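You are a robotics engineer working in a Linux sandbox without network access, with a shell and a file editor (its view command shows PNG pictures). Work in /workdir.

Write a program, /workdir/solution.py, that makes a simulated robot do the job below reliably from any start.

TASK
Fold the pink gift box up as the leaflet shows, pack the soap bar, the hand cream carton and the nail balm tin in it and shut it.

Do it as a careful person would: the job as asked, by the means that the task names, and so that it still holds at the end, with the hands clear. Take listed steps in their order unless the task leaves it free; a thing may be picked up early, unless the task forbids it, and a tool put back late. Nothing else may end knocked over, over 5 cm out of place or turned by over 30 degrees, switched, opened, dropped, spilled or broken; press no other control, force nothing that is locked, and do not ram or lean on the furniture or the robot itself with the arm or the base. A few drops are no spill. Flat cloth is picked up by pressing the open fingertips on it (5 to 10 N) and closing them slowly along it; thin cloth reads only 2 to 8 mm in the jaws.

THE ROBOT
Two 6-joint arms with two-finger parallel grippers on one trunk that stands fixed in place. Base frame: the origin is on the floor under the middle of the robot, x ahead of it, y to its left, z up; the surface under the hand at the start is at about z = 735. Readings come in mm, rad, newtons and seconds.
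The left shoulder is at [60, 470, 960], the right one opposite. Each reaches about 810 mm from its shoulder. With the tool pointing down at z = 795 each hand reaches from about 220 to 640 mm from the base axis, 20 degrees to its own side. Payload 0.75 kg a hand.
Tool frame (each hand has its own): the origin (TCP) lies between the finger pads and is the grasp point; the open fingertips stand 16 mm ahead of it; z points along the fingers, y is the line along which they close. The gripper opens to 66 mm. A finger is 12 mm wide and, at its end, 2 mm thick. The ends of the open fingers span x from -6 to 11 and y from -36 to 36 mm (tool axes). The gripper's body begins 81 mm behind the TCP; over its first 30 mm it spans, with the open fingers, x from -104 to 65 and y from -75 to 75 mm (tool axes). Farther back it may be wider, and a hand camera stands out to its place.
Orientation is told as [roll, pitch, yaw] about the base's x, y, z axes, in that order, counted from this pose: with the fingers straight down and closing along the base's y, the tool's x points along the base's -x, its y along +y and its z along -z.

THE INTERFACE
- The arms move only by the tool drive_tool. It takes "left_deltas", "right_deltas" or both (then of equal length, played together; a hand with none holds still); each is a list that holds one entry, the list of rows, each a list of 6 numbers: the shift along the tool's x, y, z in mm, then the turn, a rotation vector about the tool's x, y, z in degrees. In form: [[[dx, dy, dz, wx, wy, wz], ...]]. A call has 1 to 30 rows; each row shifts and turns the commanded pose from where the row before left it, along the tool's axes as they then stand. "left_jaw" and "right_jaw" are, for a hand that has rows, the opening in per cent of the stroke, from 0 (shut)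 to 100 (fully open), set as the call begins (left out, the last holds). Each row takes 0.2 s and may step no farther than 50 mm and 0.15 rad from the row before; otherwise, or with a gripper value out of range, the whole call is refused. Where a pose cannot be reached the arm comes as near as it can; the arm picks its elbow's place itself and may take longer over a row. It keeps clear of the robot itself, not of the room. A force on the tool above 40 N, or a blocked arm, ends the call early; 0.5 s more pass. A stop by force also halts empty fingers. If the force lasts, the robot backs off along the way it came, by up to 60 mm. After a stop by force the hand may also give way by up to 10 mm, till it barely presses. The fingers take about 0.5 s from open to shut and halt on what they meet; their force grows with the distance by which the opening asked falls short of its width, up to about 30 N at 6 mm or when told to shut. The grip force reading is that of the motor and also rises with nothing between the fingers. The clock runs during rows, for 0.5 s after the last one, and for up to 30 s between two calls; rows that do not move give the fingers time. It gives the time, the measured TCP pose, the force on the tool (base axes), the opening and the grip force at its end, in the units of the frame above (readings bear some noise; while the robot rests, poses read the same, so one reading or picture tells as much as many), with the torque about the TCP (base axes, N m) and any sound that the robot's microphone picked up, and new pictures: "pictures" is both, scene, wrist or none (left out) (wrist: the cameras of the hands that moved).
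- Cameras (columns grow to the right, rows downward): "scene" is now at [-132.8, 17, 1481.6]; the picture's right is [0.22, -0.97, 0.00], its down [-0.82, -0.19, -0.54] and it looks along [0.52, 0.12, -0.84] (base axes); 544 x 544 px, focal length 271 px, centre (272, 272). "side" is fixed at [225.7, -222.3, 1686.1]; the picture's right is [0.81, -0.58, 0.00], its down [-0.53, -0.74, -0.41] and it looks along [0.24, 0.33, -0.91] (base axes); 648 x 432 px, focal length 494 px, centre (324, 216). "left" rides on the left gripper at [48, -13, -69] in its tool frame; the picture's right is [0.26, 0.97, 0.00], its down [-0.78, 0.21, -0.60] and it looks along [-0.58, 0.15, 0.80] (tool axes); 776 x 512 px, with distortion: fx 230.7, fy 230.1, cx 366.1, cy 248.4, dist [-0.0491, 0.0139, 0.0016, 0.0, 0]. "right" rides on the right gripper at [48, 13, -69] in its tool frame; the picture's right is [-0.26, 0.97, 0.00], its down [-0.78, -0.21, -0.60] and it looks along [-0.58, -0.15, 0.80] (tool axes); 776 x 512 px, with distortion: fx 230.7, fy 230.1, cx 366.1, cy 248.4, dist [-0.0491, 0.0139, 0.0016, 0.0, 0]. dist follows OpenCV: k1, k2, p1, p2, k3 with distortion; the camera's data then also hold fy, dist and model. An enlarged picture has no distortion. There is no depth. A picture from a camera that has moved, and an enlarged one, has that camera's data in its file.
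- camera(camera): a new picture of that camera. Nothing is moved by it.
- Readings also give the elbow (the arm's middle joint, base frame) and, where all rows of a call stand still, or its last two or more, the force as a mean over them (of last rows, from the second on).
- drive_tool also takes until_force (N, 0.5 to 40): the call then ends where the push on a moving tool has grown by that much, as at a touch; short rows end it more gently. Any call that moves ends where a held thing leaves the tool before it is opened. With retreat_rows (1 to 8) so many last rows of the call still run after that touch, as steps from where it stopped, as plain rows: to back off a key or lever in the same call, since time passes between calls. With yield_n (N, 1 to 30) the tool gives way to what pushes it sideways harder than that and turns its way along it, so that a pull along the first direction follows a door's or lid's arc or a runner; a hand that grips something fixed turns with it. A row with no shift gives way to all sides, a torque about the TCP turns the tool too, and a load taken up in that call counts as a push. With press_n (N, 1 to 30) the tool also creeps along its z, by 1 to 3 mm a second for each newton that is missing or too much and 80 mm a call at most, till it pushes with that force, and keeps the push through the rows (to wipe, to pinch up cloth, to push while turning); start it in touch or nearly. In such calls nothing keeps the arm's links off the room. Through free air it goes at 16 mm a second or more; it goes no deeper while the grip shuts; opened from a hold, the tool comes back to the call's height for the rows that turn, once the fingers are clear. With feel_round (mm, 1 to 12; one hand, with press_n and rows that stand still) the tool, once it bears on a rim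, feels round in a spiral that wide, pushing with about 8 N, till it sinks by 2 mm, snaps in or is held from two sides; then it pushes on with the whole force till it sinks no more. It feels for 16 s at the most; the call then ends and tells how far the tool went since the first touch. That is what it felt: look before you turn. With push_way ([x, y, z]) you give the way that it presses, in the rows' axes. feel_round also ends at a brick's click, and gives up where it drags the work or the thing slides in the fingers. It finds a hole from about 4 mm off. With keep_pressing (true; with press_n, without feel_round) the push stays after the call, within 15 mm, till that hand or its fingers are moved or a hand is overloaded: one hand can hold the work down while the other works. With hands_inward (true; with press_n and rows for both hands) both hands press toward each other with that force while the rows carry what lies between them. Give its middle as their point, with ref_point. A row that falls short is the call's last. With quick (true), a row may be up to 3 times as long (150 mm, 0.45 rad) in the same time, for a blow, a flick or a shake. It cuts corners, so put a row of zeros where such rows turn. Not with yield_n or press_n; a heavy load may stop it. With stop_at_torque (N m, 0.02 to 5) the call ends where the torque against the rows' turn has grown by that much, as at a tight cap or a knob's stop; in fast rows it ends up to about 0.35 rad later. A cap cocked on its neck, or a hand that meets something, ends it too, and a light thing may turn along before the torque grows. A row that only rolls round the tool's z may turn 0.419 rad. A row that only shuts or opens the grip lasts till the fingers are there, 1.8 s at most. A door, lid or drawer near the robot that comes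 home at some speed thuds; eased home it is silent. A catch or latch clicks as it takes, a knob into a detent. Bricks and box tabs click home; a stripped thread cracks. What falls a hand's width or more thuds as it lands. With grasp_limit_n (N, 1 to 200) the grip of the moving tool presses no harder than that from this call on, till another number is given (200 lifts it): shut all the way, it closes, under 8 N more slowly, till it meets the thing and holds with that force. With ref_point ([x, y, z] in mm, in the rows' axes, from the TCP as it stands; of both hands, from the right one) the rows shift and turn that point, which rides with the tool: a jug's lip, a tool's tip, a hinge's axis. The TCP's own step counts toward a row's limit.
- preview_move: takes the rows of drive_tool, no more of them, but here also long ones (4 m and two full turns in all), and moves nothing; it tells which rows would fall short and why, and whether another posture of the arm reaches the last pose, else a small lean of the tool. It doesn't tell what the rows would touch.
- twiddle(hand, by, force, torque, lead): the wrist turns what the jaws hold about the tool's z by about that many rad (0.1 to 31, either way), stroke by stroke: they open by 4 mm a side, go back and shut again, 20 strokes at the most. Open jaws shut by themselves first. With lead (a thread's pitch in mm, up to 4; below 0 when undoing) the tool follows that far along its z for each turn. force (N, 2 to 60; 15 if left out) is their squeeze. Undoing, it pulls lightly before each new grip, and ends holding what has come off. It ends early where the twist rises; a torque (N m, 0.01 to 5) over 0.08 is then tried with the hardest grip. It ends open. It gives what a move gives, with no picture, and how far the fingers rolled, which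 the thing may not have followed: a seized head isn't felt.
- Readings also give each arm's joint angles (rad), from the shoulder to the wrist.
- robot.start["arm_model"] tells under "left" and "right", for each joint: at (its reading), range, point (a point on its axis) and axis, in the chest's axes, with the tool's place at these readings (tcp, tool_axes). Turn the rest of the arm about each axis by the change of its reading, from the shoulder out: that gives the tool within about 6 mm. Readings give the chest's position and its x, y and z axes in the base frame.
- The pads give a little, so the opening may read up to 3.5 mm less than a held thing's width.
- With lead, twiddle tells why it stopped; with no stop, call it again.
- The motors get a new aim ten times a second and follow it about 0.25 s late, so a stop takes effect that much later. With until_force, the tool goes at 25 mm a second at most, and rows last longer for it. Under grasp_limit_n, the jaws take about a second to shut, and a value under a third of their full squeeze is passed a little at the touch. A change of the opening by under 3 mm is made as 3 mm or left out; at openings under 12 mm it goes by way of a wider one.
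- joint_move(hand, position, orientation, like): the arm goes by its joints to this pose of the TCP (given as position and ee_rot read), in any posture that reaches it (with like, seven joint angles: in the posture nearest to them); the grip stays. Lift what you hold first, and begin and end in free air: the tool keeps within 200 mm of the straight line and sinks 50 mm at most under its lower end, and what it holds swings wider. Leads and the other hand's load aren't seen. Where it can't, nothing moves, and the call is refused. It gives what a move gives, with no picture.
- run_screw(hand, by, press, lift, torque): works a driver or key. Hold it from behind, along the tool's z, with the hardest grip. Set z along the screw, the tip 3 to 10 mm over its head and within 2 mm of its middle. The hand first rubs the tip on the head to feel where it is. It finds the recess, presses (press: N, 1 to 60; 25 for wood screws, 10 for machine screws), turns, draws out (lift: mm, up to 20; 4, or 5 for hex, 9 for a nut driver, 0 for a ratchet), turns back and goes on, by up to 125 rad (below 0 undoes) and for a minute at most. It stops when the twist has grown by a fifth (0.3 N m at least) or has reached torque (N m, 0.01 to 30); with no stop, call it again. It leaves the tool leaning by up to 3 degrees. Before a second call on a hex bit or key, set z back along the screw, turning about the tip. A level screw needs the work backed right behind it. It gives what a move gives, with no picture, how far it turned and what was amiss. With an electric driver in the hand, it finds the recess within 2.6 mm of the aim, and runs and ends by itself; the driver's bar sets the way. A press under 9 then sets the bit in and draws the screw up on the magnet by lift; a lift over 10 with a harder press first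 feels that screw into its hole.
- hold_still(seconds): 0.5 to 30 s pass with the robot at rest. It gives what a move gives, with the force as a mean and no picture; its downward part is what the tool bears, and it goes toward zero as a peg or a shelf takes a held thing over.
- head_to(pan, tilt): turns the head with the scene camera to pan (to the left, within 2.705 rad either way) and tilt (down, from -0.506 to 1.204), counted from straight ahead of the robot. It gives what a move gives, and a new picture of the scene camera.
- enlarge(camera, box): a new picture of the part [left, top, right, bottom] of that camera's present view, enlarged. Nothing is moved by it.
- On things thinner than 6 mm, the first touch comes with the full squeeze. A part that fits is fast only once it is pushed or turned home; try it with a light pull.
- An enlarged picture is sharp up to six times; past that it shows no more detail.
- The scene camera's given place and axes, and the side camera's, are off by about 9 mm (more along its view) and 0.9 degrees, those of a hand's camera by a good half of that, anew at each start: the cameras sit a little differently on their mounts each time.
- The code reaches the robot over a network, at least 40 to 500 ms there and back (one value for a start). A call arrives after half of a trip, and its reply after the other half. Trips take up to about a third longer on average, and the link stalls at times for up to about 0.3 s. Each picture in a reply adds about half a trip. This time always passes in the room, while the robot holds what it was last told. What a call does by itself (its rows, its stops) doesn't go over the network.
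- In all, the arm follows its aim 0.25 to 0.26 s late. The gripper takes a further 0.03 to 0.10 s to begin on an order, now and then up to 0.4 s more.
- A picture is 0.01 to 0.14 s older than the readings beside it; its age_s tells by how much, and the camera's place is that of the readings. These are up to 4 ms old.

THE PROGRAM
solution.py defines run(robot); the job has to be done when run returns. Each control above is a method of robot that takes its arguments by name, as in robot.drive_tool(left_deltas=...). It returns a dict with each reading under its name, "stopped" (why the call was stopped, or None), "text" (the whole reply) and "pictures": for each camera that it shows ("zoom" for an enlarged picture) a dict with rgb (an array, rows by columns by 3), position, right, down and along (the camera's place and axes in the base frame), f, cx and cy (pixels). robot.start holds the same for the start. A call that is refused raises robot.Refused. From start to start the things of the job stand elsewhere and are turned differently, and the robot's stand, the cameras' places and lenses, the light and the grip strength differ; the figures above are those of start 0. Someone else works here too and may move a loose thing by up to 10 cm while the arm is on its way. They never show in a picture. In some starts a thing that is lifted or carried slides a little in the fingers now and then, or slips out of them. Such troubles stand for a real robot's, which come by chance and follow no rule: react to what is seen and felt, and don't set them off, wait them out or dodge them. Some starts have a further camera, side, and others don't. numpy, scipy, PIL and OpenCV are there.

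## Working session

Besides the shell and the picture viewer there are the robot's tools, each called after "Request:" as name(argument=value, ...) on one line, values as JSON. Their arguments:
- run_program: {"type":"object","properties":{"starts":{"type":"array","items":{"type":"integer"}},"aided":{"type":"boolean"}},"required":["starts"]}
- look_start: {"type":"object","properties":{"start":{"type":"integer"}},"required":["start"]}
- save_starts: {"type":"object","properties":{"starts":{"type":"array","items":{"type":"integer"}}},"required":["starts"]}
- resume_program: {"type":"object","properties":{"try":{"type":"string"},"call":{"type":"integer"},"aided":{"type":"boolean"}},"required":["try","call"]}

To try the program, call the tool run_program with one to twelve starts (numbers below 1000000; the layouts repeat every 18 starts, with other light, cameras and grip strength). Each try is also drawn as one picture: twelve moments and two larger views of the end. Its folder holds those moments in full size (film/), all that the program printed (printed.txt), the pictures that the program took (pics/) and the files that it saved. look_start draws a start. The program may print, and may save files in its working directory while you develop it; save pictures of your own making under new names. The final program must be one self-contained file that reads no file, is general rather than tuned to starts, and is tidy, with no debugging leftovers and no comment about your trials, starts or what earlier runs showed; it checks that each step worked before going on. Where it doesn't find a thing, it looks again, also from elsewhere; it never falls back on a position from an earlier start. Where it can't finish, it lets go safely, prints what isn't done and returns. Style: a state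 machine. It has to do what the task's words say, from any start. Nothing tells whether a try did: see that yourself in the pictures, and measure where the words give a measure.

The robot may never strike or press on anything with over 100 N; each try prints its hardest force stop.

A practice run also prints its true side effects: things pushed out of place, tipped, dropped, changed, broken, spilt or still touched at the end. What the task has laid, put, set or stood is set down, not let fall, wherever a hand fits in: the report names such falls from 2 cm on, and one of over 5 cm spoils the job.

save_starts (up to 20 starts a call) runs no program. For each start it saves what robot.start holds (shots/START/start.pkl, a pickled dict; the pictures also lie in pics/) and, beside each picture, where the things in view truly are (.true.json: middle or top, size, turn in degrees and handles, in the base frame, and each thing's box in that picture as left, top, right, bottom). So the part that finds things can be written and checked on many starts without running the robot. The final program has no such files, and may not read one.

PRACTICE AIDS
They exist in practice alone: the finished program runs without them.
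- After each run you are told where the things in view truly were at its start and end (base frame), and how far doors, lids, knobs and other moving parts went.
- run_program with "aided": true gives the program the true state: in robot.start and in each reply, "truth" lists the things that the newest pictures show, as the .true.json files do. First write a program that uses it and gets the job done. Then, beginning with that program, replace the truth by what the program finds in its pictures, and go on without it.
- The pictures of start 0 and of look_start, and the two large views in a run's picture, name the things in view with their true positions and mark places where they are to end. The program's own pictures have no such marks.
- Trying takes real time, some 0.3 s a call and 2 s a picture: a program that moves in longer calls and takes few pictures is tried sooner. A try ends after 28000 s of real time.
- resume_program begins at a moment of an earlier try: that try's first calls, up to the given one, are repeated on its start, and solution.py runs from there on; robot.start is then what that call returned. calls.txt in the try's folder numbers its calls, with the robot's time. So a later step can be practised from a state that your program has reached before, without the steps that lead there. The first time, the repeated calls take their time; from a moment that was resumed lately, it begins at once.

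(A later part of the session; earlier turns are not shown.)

```bash
cd /workdir; cat src/i_pack.py src/k_watch.py src/m_job.py
```

```text
# ---------------------------------------------------------------- packing moves

GRASP_HEIGHT = 9.0
GENTLE_GRIP = 6
FLOOR_SPACE = np.array([(-77, -47), (77, 52)])


class Pick(Move):
    """Takes a gift by its two long faces; it is worked out in the gift's frame."""

    def __init__(self, gift, side):
        self.gift, ways = gift, []
        yaws = product(range(0, 360, 15), [0]) if gift.round else product((0, 180), range(-24, 25, 8))
        for (yaw, twist), pitch, roll in product(yaws, range(-52, 53, 4), (-10, -5, 0, 5, 10)):
            pose = tool_pose(GRASP_HEIGHT * UP, turn(UP, yaw + twist) @ turn(X_AXIS, roll) @ turn(Y_AXIS, pitch) @ TOOL_DOWN)
            ways.append(Way([drawn_back(pose, 25).shifted(28 * UP), pose], gift.size[1] + 20,
                            (pitch / 25) ** 2 + (twist / 9) ** 2 + (roll / 7) ** 2, pitch=pitch))
        super().__init__("pick up the " + gift.name, ways, [Stage(np.empty((0, 3)))] * 2, sides=[side])
        self.meets = ("tray", gift.name)

    def perform(self, job, plan):
        """From the hover pose: goes down, grips and lifts."""
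        arm, (hover, grasp) = plan.arm, plan.poses
        above = grasp.nudged(0.4 * grasp.twist_to(hover))
        job.move(arm, hover, above, speed=10, free=True)
        job.settle(arm, above, tries=2)
        job.move(arm, grasp, speed=5)
        job.move(arm, jaw=0, rest=9, grasp_limit_n=GENTLE_GRIP)
        job.probe(arm, "gripped")
        if abs(arm.gap - self.gift.size[1]) > 9:
            raise Trouble(f"the {self.gift.name} isn't between the jaws")
        arm.laden = True
        job.move(arm, grasp.shifted(12 * UP), speed=4)
        job.move(arm, hover, speed=8)


class Place(Move):
    """Sets a gift down on the box's floor. If it hangs askew, the floor turns it level between the fingertips."""

    def __init__(self, box, gift, pick, packed):
        self.gift, ways = gift, []
        taken = [Solid(corners) for corners in packed]
        rim = np.c_[panel_points(gift.outline)[:, :2], np.full(len(panel_points(gift.outline)), GRASP_HEIGHT)]
        pitches = [pitch for pitch in range(-32, 33, 8) if abs(pitch - pick.way.pitch) <= 32]
        for x, y, yaw in product(range(-56, 57, 2), (-22, -10, 2, 14, 26), range(0, 360, 90)):
            seat = Pose((x, y, CARD), turn(UP, yaw))
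            spot = seat(rim)
            if (np.clip(spot[:, :2], *FLOOR_SPACE) == spot[:, :2]).all() and all(other.distance(spot) > 3 for other in taken):
                astray = ((abs(x) - gift.slot[0]) / 2) ** 2 + ((y - 2) / 25) ** 2 + 9 * (yaw % 180 != gift.slot[1])
                for pitch in pitches:
                    tilt = abs(pitch - pick.way.pitch)
                    pose = seat @ tool_pose(GRASP_HEIGHT * UP, turn(Y_AXIS, pitch) @ TOOL_DOWN)
                    ways.append(Way([pose.shifted((HEIGHT + 16 + gift.size[0] / 2 * sind(tilt)) * UP), pose], gift.size[1] + 8,
                                    12 * astray / (astray + 8) + (tilt / 20) ** 2))
        if not ways:
            raise Trouble(f"the box has no room for the {gift.name}")
        stage = Stage(np.vstack([box.points(PANELS.keys() - {"floor"})] + [other.edge_points(5) for other in taken]))
        super().__init__("pack the " + gift.name, ways, [stage] * 2, sides=[pick.arm.side])
        self.pick = pick

    def perform(self, job, plan):
        arm, (hover, seat) = plan.arm, plan.poses
        job.fetch(self.pick)
        job.travel(arm, plan.path[0], load=self.pick.way.poses[1].inv()(Solid(self.gift.corners).edge_points(12)))
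        job.probe(arm, "hover")
        job.settle(arm, hover, tries=2)
        job.move(arm, seat.shifted(24 * UP), speed=8, rest=0)
        job.move(arm, seat.shifted(-0.5 * UP), speed=3)
        job.probe(arm, "seated")
        arm.laden = False
        job.move(arm, jaw=plan.way.gaps[1], rest=4)
        job.move(arm, seat.shifted(20 * UP), speed=5, rest=0)
        job.move(arm, hover, speed=12, grasp_limit_n=FULL_GRIP)


# ---------------------------------------------------------------- looking

# Where a hand looks at the flat blank from: place in the box frame, lean away from the shoulder, lean aside, roll.
VIEWPOINTS = [((0, 90, 190), 15, 0, 0), ((-30, 60, 110), 20, 0, -60), ((10, 90, 120), 10, 25, 60),
              ((-50, 60, 110), 10, -25, 0), ((0, 130, 100), -5, 0, 0), ((50, 40, 120), 32, 12, 25)]


class Watcher(Planner):
    """Takes pictures and brings the arms and all cameras into one frame."""

    def __init__(self, robot):
        super().__init__(robot)
        self.head = View(robot.start["pictures"]["scene"])
        self.head_error = Pose()
        for arm in self.arms.values():
            arm.lens = View(robot.start["pictures"][arm.side])

    def turn_head(self, pan, tilt):
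        self.head = View(self.note(self.robot.head_to(pan=pan, tilt=tilt))["pictures"]["scene"])

    def zoom(self, point, reach):
        """An enlarged picture of the scene camera that shows `reach` mm round a point."""
        pose = self.head_error @ self.head.pose
        return View(self.enlarged("scene", self.head.window(point, reach, pose)), pose)

    def enlarged(self, camera, box):
        return self.robot.enlarge(camera=camera, box=[int(edge) for edge in box])["pictures"]["zoom"]

    def glance(self, arm):
        """The upper half of a hand camera's view, joined from two crops: the dark fingers would overexpose the whole."""
        focal, centre, size = 300.0, vec(520, 345), (1080, 380)
        colours = weights = 1e-6
        for box in ((0, 0, 420, 277), (356, 0, 776, 277)):
            picture = self.enlarged(arm.side, box)
            scale = focal / picture["f"]
            warp = np.c_[scale * np.eye(2), centre - 0.5 - scale * (vec(picture["cx"], picture["cy"]) - 0.5)]
            weight = np.float32(np.bartlett(picture["rgb"].shape[1])[:, None] * np.ones(picture["rgb"].shape))
            colours = colours + cv2.warpAffine(weight * picture["rgb"], warp, size)
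            weights = weights + cv2.warpAffine(weight, warp, size)
        return View({**picture, "rgb": np.uint8(colours / weights), "f": focal, "cx": centre[0], "cy": centre[1]},
                    arm.camera_pose())

    def peer(self, arm, point, reach):
        """An enlarged picture of a hand camera that shows `reach` mm round a point."""
        pose = arm.camera_pose()
        return View(self.enlarged(arm.side, arm.lens.window(point, reach, pose)), pose)

    def sight_blank(self, view):
        """A camera's pose in the frame of the flat blank with its weight, or None."""
        fits = [(box, *fit_flat(view, box, (30, 20, 12, 6, 3, 3))) for box in (self.carton.pose, find_blank(view)[0]) if box]
        box, pose, weight, count = max(fits, key=lambda fit: fit[3])
        self.say([fit[3] for fit in fits])
        return (box.inv() @ pose, weight) if count > 60 else None

    def visit(self, arm, spot, away, aside, roll):
        """Takes a hand to a viewpoint, or as near to it as it reaches well."""
        point = self.carton.pose(vec(arm.sign, 1, 1) * spot)
        bearing = bearing_of(point - arm.pivots[1])
        ways = []
        for back in range(-60, 300, 30):
            R = turn(UP, bearing) @ turn((1, 0, 0), aside) @ turn((0, 1, 0), -away - back / 10) \
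                @ turn(UP, arm.sign * roll) @ TOOL_DOWN
            pose = tool_pose(point - back * pointing(bearing), R)
            ways.append(Way([self.carton.pose.inv() @ pose], FULL_GAP, (back / 80) ** 2))
        plans = self.team(Move("look at the blank", ways, [Stage.of(self.box)], sides=[arm.side]), self.carton.pose)[1]
        for plan in plans:
            self.travel(arm, plan.path[0], FULL_GAP)
        return bool(plans)

    def fit_arms(self, sightings, guess):
        """Fits both arms' errors and the blank's place to the cameras' poses over the blank."""
        arms = list(self.arms.values())

        def unpack(x):
            box = guess.nudged(vec(20 * x[0], 20 * x[1], 0, 0, 0, 0.025 * x[2]))
            return box, dict(zip(arms, x[3:].reshape(2, -1) * ERROR_SPREAD))

        def misfit(x):
            box, errors = unpack(x)
            return np.concatenate([weight @ arm.camera_pose(q, errors[arm]).twist_to(box @ pose)
                                   for arm, q, pose, weight in sightings] + [x])
        start = np.concatenate([guess.twist_to(self.carton.pose)[[0, 1, 5]] / (20, 20, 0.025)]
                               + [arm.errors / ERROR_SPREAD for arm in arms])
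        fit = least_squares(misfit, start, loss="soft_l1", f_scale=2.0, max_nfev=10)
        box, errors = unpack(fit.x)
        self.carton = Carton(box)
        for arm in arms:
            arm.errors = errors[arm]
        return np.sqrt((fit.fun[:6 * len(sightings)].reshape(-1, 6) ** 2).mean(1))

    def calibrate(self):
        """Measures the arms and the scene camera against the flat blank; tells whether all of it agrees."""
        guess, sightings = self.carton.pose, []
        for arm in self.arms.values():
            for viewpoint in VIEWPOINTS:
                sighting = self.visit(arm, *viewpoint) and self.sight_blank(view := self.glance(arm))
                if sighting:
                    sightings.append((arm, arm.q, *sighting))
                    misses = self.fit_arms(sightings, guess)
                    self.say("cal", arm.side, view.pose.twist_to(self.carton.pose @ sighting[0])[:3], misses)
            self.park(arm)
            if sum(sighting[0] is arm for sighting in sightings) < 4:
                return False
        self.head_error = Pose()
        view = self.zoom(self.carton.pose((0, 70, 0)), 250)
        sighting = self.sight_blank(view)
        if sighting:
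            self.head_error = self.carton.pose @ sighting[0] @ view.pose.inv()
        return bool(sighting) and misses.max() < 4


# ---------------------------------------------------------------- doing one step

STATIONS = [box_pose(*station) for station in product(range(255, 451, 12), range(-100, 421, 16), range(-172, 21, 8))]
EASY, DRAG_COST, HOPELESS = 7.0, 3.0, 40.0


class Worker(Watcher):
    """Does a move where the box lies, or first drags the box to a place that suits the move better."""

    def attempt(self, *moves):
        """Does the easiest of the moves, or a drag in its stead, and looks at the outcome."""
        cost, plans, move = min(((*self.team(move, self.carton.pose, HOPELESS), move) for move in moves),
                                key=lambda choice: choice[0])
        self.say(move.what, "costs", round(cost, 1))
        cost += HOPELESS * self.is_trapped()
        if cost > EASY and any(self.carton.angles[wall] > 60 for wall in SIDES):
            plans = self.find_station(move, min(cost - DRAG_COST, HOPELESS)) or plans
        if not plans:
            raise Trouble(f"no hand can {move.what}")
        self.report(plans)
        plans[0].move.perform(self, *plans)
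        self.step_back(plans[0].arm)

    def step_back(self, first):
        for arm in (first, self.other(first)):
            self.park(arm)
        self.look()

    def recover(self):
        """Lets go of whatever the hands hold, backs them off and looks afresh."""
        arms = sorted(self.arms.values(), key=lambda arm: -arm.true_pose()(TIP)[2])
        for arm in arms:
            pose = arm.true_pose()
            if pose(TIP)[2] < TABLE + 180:
                self.move(arm, jaw=max(arm.gap + 8, 16), push=NO_PUSH, rest=3, grasp_limit_n=FULL_GRIP)
                self.move(arm, drawn_back(pose, 35).shifted(25 * UP), speed=8)
        self.step_back(arms[0])

    def is_trapped(self):
        """Whether the tray lies on the blank."""
        return self.fixtures["tray"].distance(self.carton.points()) < 2

    def crowding(self, points, margin):
        """For each fixture and for the table's edge, how many of the points come within the margin."""
        return np.array([(fixture.distances(points) < margin).sum() for fixture in self.fixtures.values()]
                        + [(on_grid(self.brink, points[points[:, 2] < TABLE + 8]) < margin).sum()])

    def find_station(self, move, limit):
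        """The plan for dragging the box to where the move costs least, if that is under the limit."""
        points, stations, best = self.box.points()[::3], [], []
        tray = self.carton.pose.inv() @ self.tray.pose if self.is_trapped() else None
        for place in STATIONS:
            if self.free(place(points[::8])) > 8 and not self.crowding(place(points), 8).any():
                twist = self.home.twist_to(place)
                toll = (np.linalg.norm(twist[:3]) / 130) ** 2 + 0.7 * twist[5] ** 2
                ease = min(self.reach(move, place, self.arms[side])[0].min() for side in move.sides)
                stations.append((toll + ease, toll, place))
        for bound, toll, place in sorted(stations, key=lambda station: station[0]):
            if bound >= limit:
                break
            lane = self.find_lane(points, place)
            cost = toll + self.team(move, place, limit - toll)[0] if lane else np.inf
            if cost < limit:
                drag = Lead.drag(self.box, lane, tray)
                extra, plans = self.team(drag, self.carton.pose, min(HOPELESS, (limit - cost) / 0.2))
                if plans:
                    limit, best = cost + 0.2 * extra - 0.7, plans
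                    self.say("station", xyy(place), round(toll, 1), round(cost - toll, 1), round(extra, 1), len(stations))
        return best

    def find_lane(self, points, goal):
        """Places in the box frame that lead to the goal, along which the box runs into nothing."""
        here = self.carton.pose
        twist, shares = here.twist_to(goal), np.linspace(0, 1, 11)
        for hub, haste in product((60, 220, -100), (1, 2.5, 0.4)):
            hub = hub * Y_AXIS
            lane = [tool_pose(here(hub) + (goal(hub) - here(hub)) * share, rot(twist[3:] * share ** haste) @ here.R, hub)
                    for share in shares]
            if (np.diff([self.crowding(place(points), 4) for place in lane], axis=0) <= 0).all():
                return [here.inv() @ place for place in lane]
        return None

    def approach(self, plan):
        self.travel(plan.arm, plan.path[0], plan.way.gaps[0])

    def fetch(self, plan):
        self.approach(plan)
        plan.move.perform(self, plan)
        del self.fixtures[plan.move.gift.name]


# ---------------------------------------------------------------- the job

EARS = [f"{side} {end} ear" for side in SIDES for end in ("front", "back")]
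WINGS = [f"{side} wing" for side in SIDES]


class Job(Worker):
    """The states of the job. Each does one step and returns the next state; it moves on once its result is seen."""

    def __init__(self, robot):
        super().__init__(robot)
        self.tray, self.gifts = make_tray(), make_gifts()
        self.home = self.brink = None

    def short(self, names, angle):
        return [name for name in names if self.carton.angles[name] < angle]

    def survey(self):
        for arm in self.arms.values():
            arm.mount = find_mount(self.robot.start["pictures"][arm.side], arm.sign)[0]
            self.park(arm)
        self.turn_head(0.05, 0.92)
        view = self.zoom(vec(560, 120, TABLE), 640)
        self.carton = Carton(find_blank(view)[0])
        self.fixtures["easel"] = Solid(find_easel(view)[0](EASEL))
        if not self.calibrate():
            raise Trouble("the cameras don't agree on the blank")
        self.home = self.carton.pose
        view = self.zoom(vec(560, 120, TABLE), 640)
        self.fixtures["easel"] = Solid(find_easel(view)[0](EASEL))
        self.brink = find_brink(view)
        self.find_things()
        return self.fold_side_walls

    def fold_side_walls(self):
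        walls = self.short(SIDES, 82)
        if not walls:
            return self.fold_ears
        self.attempt(*[Fold(self.box, wall, 150, 27.5) for wall in walls])
        return self.fold_side_walls

    def fold_ears(self):
        ears = self.short(EARS, 78)
        if not ears:
            return self.fold_front_wall
        self.attempt(*[Lead.swivel(self.box, ear, 148) for ear in ears])
        return self.fold_ears

    def fold_front_wall(self):
        angles = self.carton.angles
        if angles["rim"] + angles["inner"] > 170:
            return self.fold_back_wall
        if angles["front"] < 22:
            self.attempt(Lead.tip_forward(self.box, 66))
        elif angles["rim"] + angles["inner"] < 25:
            self.attempt(Curl(self.box))
        else:
            self.attempt(Roll(self.box))
        return self.fold_front_wall

    def fold_back_wall(self):
        if self.carton.angles["floor"] > 25:
            return self.fold_wings_and_flap
        self.attempt(Lead.rock("fold the back wall", self.box, 86, 42))
        return self.fold_back_wall

    def fold_wings_and_flap(self):
        moves = [Fold(self.box, wing, 162, 34) for wing in self.short(WINGS, 88)] \
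            or [Fold(self.box, flap, 107, 22) for flap in self.short(["flap"], 45)]
        if not moves:
            return self.set_upright
        self.attempt(*moves)
        return self.fold_wings_and_flap

    def set_upright(self):
        if not self.carton.angles["floor"]:
            return self.pack_gifts
        self.attempt(Lead.rock("set the box upright", self.box, 0))
        return self.set_upright

    def is_packed(self, gift):
        return (np.abs(self.carton.pose.inv()(gift.pose.p)[:2]) < (HALF_X, HALF_Y)).all()

    def pack_gifts(self):
        self.find_things()
        loose = [gift for gift in self.gifts if not self.is_packed(gift)]
        if not loose:
            return self.shut_lid
        packed = [(self.carton.pose.inv() @ gift.pose)(gift.corners) for gift in self.gifts if gift not in loose]
        gift = loose[0]
        picks = sorted((self.team(Pick(gift, side), gift.pose) for side in SIDES), key=lambda pick: pick[0])
        self.say("picks", [(round(cost, 1), plans and (plans[0].arm.side, plans[0].way.pitch)) for cost, plans in picks])
        moves = [Place(self.box, gift, plans[0], packed) for cost, plans in picks if cost < picks[0][0] + 3]
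        if not moves:
            raise Trouble(f"no hand reaches the {gift.name}")
        self.attempt(*moves)
        return self.pack_gifts

    def shut_lid(self):
        if self.carton.angles["lid"] > 80:
            return None
        self.attempt(Shut(self.box))
        return self.shut_lid
```

```bash
cd /workdir; cat dev/devkit.py dev/e1.py dev/e2.py dev/fake.py tmp/env.py; kill -- -$(cat /tmp/bash_jobs.1000/765ba1bcab85/pid)
```

```text
import pickle,time,traceback
np.set_printoptions(suppress=True,linewidth=200,precision=1)
OUT=open('out.txt','w')
def say(*a): print(*[round(float(x),1) if isinstance(x,(float,np.floating)) else x for x in a],file=OUT); OUT.flush()
Motion.say=lambda s,*a:say(*a)
NAMES={'pink gift box '+k:v for k,v in {'left side':'left','right side':'right','front wall':'front','wall top':'rim','inner wall':'inner','back wall':'back','lid':'lid','lid flap':'flap','left lid wing':'left wing','right lid wing':'right wing','left front ear':'left front ear','right front ear':'right front ear','left back ear':'left back ear','right back ear':'right back ear'}.items()}
def xyy(p): return np.r_[p.p[:2],bearing_of(p.R[:,0])]
def brief(ang): return ' '.join(f"{''.join(w[0] for w in k.split()) if ' ' in k else k[:3]}={ang[k]:.0f}" for k in PANELS if abs(ang.get(k,0))>1.5)
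class Count:
    def __init__(s,r,n=0): s._r=r; s.n=n; s.start=r.start; s.Refused=r.Refused; s.last=r.start; s.T={t['name']:t for t in r.start.get('truth',[])}; s.clock=0
    def __getattr__(s,k):
        f=getattr(s._r,k)
        def g(**kw):
            s.n+=1; r=s.last=f(**kw); s.clock=r.get('clock',s.clock)
            s.T.update({t['name']:t for t in r.get('truth') or []})
            if r.get('heard'): say('SOUND',s.n,r['heard'])
            if r.get('stopped') or 'out of reach' in r.get('text',''): say('HALT',s.n,r['stopped'],[l for l in r['text'].split('\n') if 'reach' in l])
            return r
        return g
def _plain(o,memo,skip=('robot','reply','rgb','smooth','light','pink')):
    if isinstance(o,dict): return {'__d':[(_plain(k,memo,skip),_plain(v,memo,skip)) for k,v in o.items()]}
    if isinstance(o,(list,tuple)): return type(o)(_plain(v,memo,skip) for v in o)
    if type(o).__name__ in globals() and hasattr(o,'__dict__') and not isinstance(o,np.ndarray):
        if id(o) in memo: return {'__r':id(o)}
        memo[id(o)]=1
        return {'__c':type(o).__name__,'id':id(o),'v':_plain({k:v for k,v in o.__dict__.items() if k not in skip},memo,skip)}
    return o
def _build(o,memo):
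    if isinstance(o,dict):
        if '__d' in o: return {_build(k,memo):_build(v,memo) for k,v in o['__d']}
        if '__r' in o: return memo[o['__r']]
        x=memo[o['id']]=object.__new__(globals()[o['__c']]); x.__dict__.update(_build(o['v'],memo)); return x
    if isinstance(o,(list,tuple)): return type(o)(_build(v,memo) for v in o)
    return o
def dump(m,name):
    import zlib
    open(f'ck_{name}_{m.robot.n}.pkl','wb').write(zlib.compress(pickle.dumps(_plain({k:(np.uint8(np.minimum(v,40)) if k=='brink' else v) for k,v in m.__dict__.items() if k not in('robot','reply')},{}))))
def resume(cls,robot):
    import base64,zlib
    m=cls.__new__(cls); m.__dict__.update(_build(pickle.loads(zlib.decompress(base64.b64decode(CK))),{})); m.robot=Count(robot,CKN); return m
def keep(name,view,extra=None):
    d={k:getattr(view,k) for k in('focal','centre','dist')}; d.update(p=view.pose.p,R=view.pose.R,png=cv2.imencode('.png',view.rgb)[1],extra=extra)
    open(name+'.pkl','wb').write(pickle.dumps(d))
def report(s,plans):
    s.what=plans[0].move.what
    for p in plans: say('  ',s.robot.n,'t=%d'%s.robot.clock,'cpu=%d'%time.process_time(),p.move.what,p.arm.side,'cost',p.cost,'tight',p.tightness,{k:v for k,v in p.way.__dict__.items() if np.isscalar(v) and k!='effort'},p.way.poses[1](TIP),p.way.poses[1].R[:,2])
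Motion.report=report
Motion.probe=lambda s,*a:None
def why(j,move,place,n=2):
    say('why',move.what,'squeeze',j.free(place(move.swept)))
    for side in move.sides:
        arm=j.arms[side]; costs,paths,elbows=j.reach(move,place,arm); rows=[]
        for i in np.argsort(costs)[:min(150,np.isfinite(costs).sum())]:
            p=Plan(arm,move,move.ways[i],place,paths[i],elbows[i],costs[i]); T=[]
            for pose,gap,bulk,st in zip(p.way.poses,p.way.gaps,p.bulk,move.stages):
                fa=bulk[-7:]
                T.append([pose(BODY_POINTS)[:,2].min()-6,j.free((place@pose)(hand_points(round(gap))),move.meets)-4,j.free(fa)-FOREARM+5,hand_distance(pose,gap,st.shunned)*2-2,hand_distance(pose,gap,st.everything,False)-4,cdist(fa,place(st.everything[::8])).min(initial=120)-FOREARM])
            rows.append((np.min(T),p,np.array(T)))
        say(' ',side,'reachable',np.isfinite(costs).sum(),'of',len(costs))
        for r,p,T in sorted(rows,key=lambda x:-x[0])[:n]: say('   ',p.cost,p.way.poses[1](TIP),p.way.poses[1].R[:,2],'table,fix,forefix,finger,body,fore',T.min(0),T.argmin(0))
def truth_carton(T,old):
    ang={NAMES[n]:t['now'] for n,t in T.items() if n in NAMES}; b=T.get('pink gift box')
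    c=Carton(Pose(),{**old.angles,**ang}); obs=[]
    if b: c.angles['floor']=c.angles['back'] if b['tilt']>10 and abs(b['tilt']-c.angles['back'])<4 else 0
    for n,t in T.items():
        k=NAMES.get(n,'')
        if k in('front','back','lid','left','right') or 'ear' in k:
            o=np.array(PANELS[k][3]); obs.append((c.frame(k)(vec(*(o.min(0)+o.max(0))/2,0)),vec(*t['centre'])))
    if len(obs)<2: return c.at(old.pose)
    A,B=np.array(obs).swapaxes(0,1)
    return c.at(box_pose(*least_squares(lambda x:(box_pose(*x)(A)-B)[:,:2].ravel(),xyy(old.pose)).x))
def truth_of(reply): return {t['name']:t for t in reply.get('truth') or []}
def probe(s,arm,*tag):
    gap,force=arm.gap,s.carton.pose.R.T@arm.force
    T=truth_of(s.robot.camera(camera=arm.side)); b=T.get('pink gift box'); inv=s.carton.pose.inv()@s.M
    say('    ',*tag,'gap',gap,'F',force,'|',b and (inv(b['centre']),b['tilt']),brief({NAMES[n]:t['now'] for n,t in T.items() if n in NAMES}),
        [(n[:4],(arm.true_pose().inv()@s.M)(t['centre']),round((t['yaw']-bearing_of(arm.true_pose().R[:,1]))%180-90),t['tilt']) for n,t in T.items() if 'gift' not in n and np.linalg.norm(s.M(t['centre'])-arm.true_pose().p)<60])
class Aided(Job):
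    M=None
    probe=probe
    def shot(s,view,name,**extra):
        keep(f'{name}_{s.robot.n:04d}',view,dict(T=truth_of(s.robot.last),M=(s.M.p,s.M.R),balls=[s.bulk(a) for a in s.arms.values()],box=(xyy(s.carton.pose),s.carton.angles),**extra))
    def look(s):
        view=s.zoom(s.carton.pose((0,50,20)),250); T=truth_of(s.robot.last)
        s.M0=s.M or Pose()
        for k in ('left','right','left front ear','right front ear','left back ear','right back ear','inner','front','left wing','right wing','flap'):
            if k not in [NAMES.get(n) for n in T] and (s.M is None and k in SIDES or any(w in getattr(s,'what','') for w in k.split()[-1:]) or 'front' in getattr(s,'what','') and k=='inner'):
                s.zoom(s.carton.points([k]).mean(0),60); T.update(truth_of(s.robot.last))
        true=truth_carton(T,s.carton)
        if s.M is None: s.M=s.carton.pose@true.pose.inv()
        s.shot(view,'look',TT=T,what=getattr(s,'what','')); new=true.at(s.M@true.pose); d=s.carton.pose.inv()@new.pose
        say('  -> moved',xyy(d),'tilt',T.get('pink gift box',{}).get('tilt'),brief(new.angles)); s.carton=new
    def approach(s,plan):
        super().approach(plan)
        if not isinstance(plan.move,(Pin,Pick)): s.shot(s.zoom(s.carton.pose((0,50,20)),250),'hover')
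        if isinstance(plan.move,Pick):
            g=plan.move.gift; s.shot(s.peer(plan.arm,g.pose.p,90),'peer',gift=g.name); old=g.pose; s.things_from_truth()
            if np.linalg.norm(old.p-g.pose.p)>5: raise Trouble('the gift was moved')
    def things_from_truth(s):
        for g in s.gifts:
            t=s.robot.T[g.name]; g.pose=s.M@Pose(t['centre'][:2]+[t['foot_top_z'][0]],turn(UP,t['yaw']))
            s.fixtures.pop(g.name,0)
            if not s.is_packed(g): s.fixtures[g.name]=g.solid()
            else: say('     in box',g.name,xyy(s.carton.pose.inv()@g.pose),t['foot_top_z'],t['tilt'])
    def find_things(s):
        if s.M is None: s.look()
        view=s.zoom(vec(500,-30,TABLE),480); s.shot(view,'things')
        s.tray.pose=s.tray.fit(view,s.tray.search(view,0,(s.brink>30)&(GRID[...,0]<750))[0])[0]; s.fixtures['tray']=s.tray.solid(); say('tray',xyy(s.tray.pose))
        s.things_from_truth()
def drive(j,state,stop=None,most=14):
    count={}
    while state and state.__name__!=stop:
        n=state.__name__; count[n]=count.get(n,0)+1
        if count[n]==1 and n!='survey': dump(j,n)
        if count[n]>most: say('GIVING UP in',n); return
        try: state=state()
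        except Trouble as e:
            say('TROUBLE',j.robot.n,e); count[n]+=3
            if n=='survey': return
            j.recover()
    say('END',j.robot.n,j.robot.clock,time.process_time())
def whyteam(j,move,place):
    say('at',xyy(place))
    for side in move.sides:
        arm=j.arms[side]; works=[p for p in j.rank(move,place,arm) if j.tightness(p)<99]
        for h,sl in move.helpers if works else ():
            hs=[p for p in j.rank(h,place,j.other(arm)) if j.tightness(p)<99]
            b=max([(apart(p.bulk,w.bulk[sl]),p,w) for p in hs for w in works[:12]],key=lambda k:k[0],default=None)
            say(' ',side,'works',len(works),min(w.cost+w.tightness for w in works),h.what,len(hs),b and (round(b[0],1),b[1].way.poses[1](TIP),b[1].way.poses[1].R[:,2],round(b[1].cost,1),b[2].way.poses[1].R[:,2]))
        if not works: say(' ',side,'no work; ranked',len(j.rank(move,place,arm)))
def run(robot):
    j=Aided(Count(robot))
    try: drive(j,j.survey)
    except Exception: say(traceback.format_exc()[-900:])
def run(robot):
    def st(t,p): im=p['rgb']; say(t,round(im.mean(),1),round(100*(im.min(2)>248).mean()),np.percentile(im.mean(2),10).round(1))
    for k in range(5): st('full',robot.camera(camera='left')['pictures']['left'])
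    for k in range(4): st('top',robot.enlarge(camera='left',box=[200,0,500,198])['pictures']['zoom'])
    for k in range(4): st('full',robot.camera(camera='left')['pictures']['left'])
    for k in range(3): st('finger',robot.enlarge(camera='left',box=[0,400,150,500])['pictures']['zoom'])
    for k in range(3): st('full',robot.camera(camera='left')['pictures']['left'])
    for k in range(3): st('fullzoom',robot.enlarge(camera='left',box=[0,0,776,512])['pictures']['zoom'])
# dry run of the plan on a kinematic stand-in: fake.py layout...
import sys,pickle,glob,os,numpy as np
os.environ['OMP_NUM_THREADS']='1'
sys.path.insert(0,'/workdir/tmp'); from truth import start
L=int(sys.argv[1]); os.makedirs(f'/tmp/fake/{L}',exist_ok=True); os.chdir(f'/tmp/fake/{L}')
for f in sorted(glob.glob('/workdir/src/[a-z]_*.py'))+['/workdir/dev/devkit.py']: exec(compile(open(f).read(),f,'exec'))
LAY=pickle.load(open('/workdir/tmp/layouts.pkl','rb'))[L]
class Fake:
    class Refused(Exception): pass
    def __init__(s,i): s.start=start(i); s.n=0; s.clock=0
def outcome(move,c):
    w=move.what; a=c.angles
    if isinstance(move,Fold): n=w[9:]; return c.bent({n:44 if a[n]<39 else 0.615*move.top-4})
    if isinstance(move,Lead):
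        e=move.legs[-1][-1]
        if 'ear' in w: return c.bent({w[9:]:87})
        if 'front' in w: return c.bent({'front':33})
        return Carton(c.pose@e.pose,e.angles)
    if isinstance(move,Curl): return curled(c,42,45)
    if isinstance(move,Roll): return curled(c,90,180)
    if isinstance(move,Shut): return c.bent(dict(back=90,lid=90,flap=90))
    return c
class Dry(Job):
    def play(s,arm,path,push=None,jaw=None,rest=1,free=False,**o):
        if len(path): arm.q=np.array(path[-1]); arm.q_goal=arm.q.copy()
        if jaw is not None: arm.gap=max(jaw,34*(o.get('grasp_limit_n')==GENTLE_GRIP))
        s.robot.n+=1; s.robot.clock+=0.2*(len(path)+rest)+0.8
    def wait(s,t): s.robot.clock+=t
    def report(s,plans): report(s,plans); s.did=plans[0]; s.before=s.carton
    def step_back(s,first):
        s.carton=outcome(s.did.move,s.before); super().step_back(first)
        if isinstance(s.did.move,Place):
            P=s.did.poses[1]; s.did.move.gift.pose=Pose(P(TIP)-9*UP,turn(UP,bearing_of(P.R[:,1])+90))
    def look(s): pass
    def find_things(s):
        for g in s.gifts+[s.tray]:
            g.pose=g.pose or box_pose(*LAY['things'][g.name]).shifted(UP*4*(g is not s.tray))
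            if not s.is_packed(g): s.fixtures[g.name]=g.solid()
def make():
    j=Dry(Fake(L)); j.carton=Carton(box_pose(*LAY['box'])); j.home=j.carton.pose; j.brink=LAY['brink']
    j.fixtures['easel']=Solid(box_pose(*LAY['easel'])(EASEL)); j.find_things()
    for a in j.arms.values(): j.park(a)
    return j
if __name__=='__main__':
    j=make(); state=j.fold_side_walls
    try:
        for _ in range(60):
            state=state()
            if not state: say('DONE',j.robot.n,j.robot.clock,time.process_time()); break
    except Exception: say(traceback.format_exc()[-700:])
import sys,glob; sys.path.insert(0,'/workdir/tmp')
from truth import *
from viz import load,rect
for f in sorted(glob.glob('/workdir/src/[a-z]_*.py')): exec(compile(open(f).read(),f,'exec'))
np.set_printoptions(suppress=True,linewidth=200,precision=1)
POSES=np.load('/workdir/tmp/poses.npy')
def tpose(i): p=POSES[i%18]; return box_pose(p[0],p[1],np.degrees(p[2]))
def xyy(p): return np.r_[p.p[:2],np.degrees(np.arctan2(p.R[1,0],p.R[0,0]))]
def tile(ims,cols,path='/workdir/tmp/a.png'):
    ims=list(ims); ims+=[ims[0]*0]*(-len(ims)%cols)
    cv2.imwrite(path,np.vstack([np.hstack(ims[i:i+cols]) for i in range(0,len(ims),cols)]))
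def kept(f):
    d=pickle.load(open(f,'rb')); R=d['R']
    v=View(dict(rgb=cv2.imdecode(d['png'],1),f=d['focal'][0],fy=d['focal'][1],cx=d['centre'][0],cy=d['centre'][1],dist=d['dist'],right=R[:,0],down=R[:,1],along=R[:,2],position=d['p'])); return v,d['extra']
def draw_layout(l,polys=(),tag=''):
    b=l['brink']; im=np.where(b[...,None]>0,255,(120,170,220)).astype(np.uint8)[::-1,::-1]; im=cv2.resize(im,None,fx=1.2,fy=1.2,interpolation=0).copy()
    def px(P): P=np.asarray(P); return np.c_[(800-P[:,1])*0.3,(1000-P[:,0])*0.3].astype(np.int32)
    def poly(P,c): cv2.polylines(im,[px(P)],True,c,1)
    poly([(190,-700),(190,700)],(0,0,0)); poly(box_pose(*l['box'])(np.c_[OUTLINE,0*OUTLINE[:,0]]),(0,0,255))
    poly(box_pose(*l['easel'])([(-210,0,0),(210,0,0),(210,193,0),(-210,193,0)]),(90,90,90))
    for g in make_gifts()+[make_tray()]: poly(box_pose(*l['things'][g.name])(g.corners[:20]),(0,140,0))
    for P,c in polys: poly(P,c)
    for y in (-200,0,200,400): cv2.circle(im,tuple(px([(190,y)])[0]),2+2*(y==0),(0,0,0),-1)
    im=im[60:275,45:375].copy(); cv2.putText(im,str(tag),(300,15),0,0.5,(255,0,0),1); im[0]=im[:,0]=0; return im
```

```bash
cd /workdir; cat dev/sub.py; tail -22 /tmp/fake/7/out.txt | cut -c1-220
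```

```text
def sub(f,a,b):
    s=open(f).read(); assert s.count(a)==1,(f,a,s.count(a)); open(f,'w').write(s.replace(a,b))
roll the front wall in costs 6.2
   229 t=603 cpu=107 roll the front wall in right cost 0.0 tight 2.6 {} [ -40.  -125.4   68.2] [ 0.  0. -1.]
   229 t=603 cpu=107 hold the box down left cost 0.0 tight 0.0 {} [64.6 89.8  6.5] [ 0.  0. -1.]
   229 t=603 cpu=107 hold the box down left cost 2.8 tight 0.3 {} [ 70.  -56.   59.5] [-0.2 -0.1 -1. ]
ll(self.box))
    ~~~~~~~~~~~~^^^^^^^^^^^^^^^^
  File "/workdir/src/m_job.py", line 24, in attempt
    self.step_back(plans[0].arm)
    ~~~~~~~~~~~~~~^^^^^^^^^^^^^^
  File "/workdir/dev/fake.py", line 31, in step_back
    s.carton=outcome(s.did.move,s.before); super().step_back(first)
                                           ~~~~~~~~~~~~~~~~~^^^^^^^
  File "/workdir/src/m_job.py", line 28, in step_back
    self.park(arm)
    ~~~~~~~~~^^^^^
  File "/workdir/src/f_plan.py", line 266, in park
    self.travel(arm, q)
    ~~~~~~~~~~~^^^^^^^^
  File "/workdir/src/f_plan.py", line 249, in travel
    raise Trouble(f"the {arm.side} hand finds no free way")
Trouble: the right hand finds no free way
```

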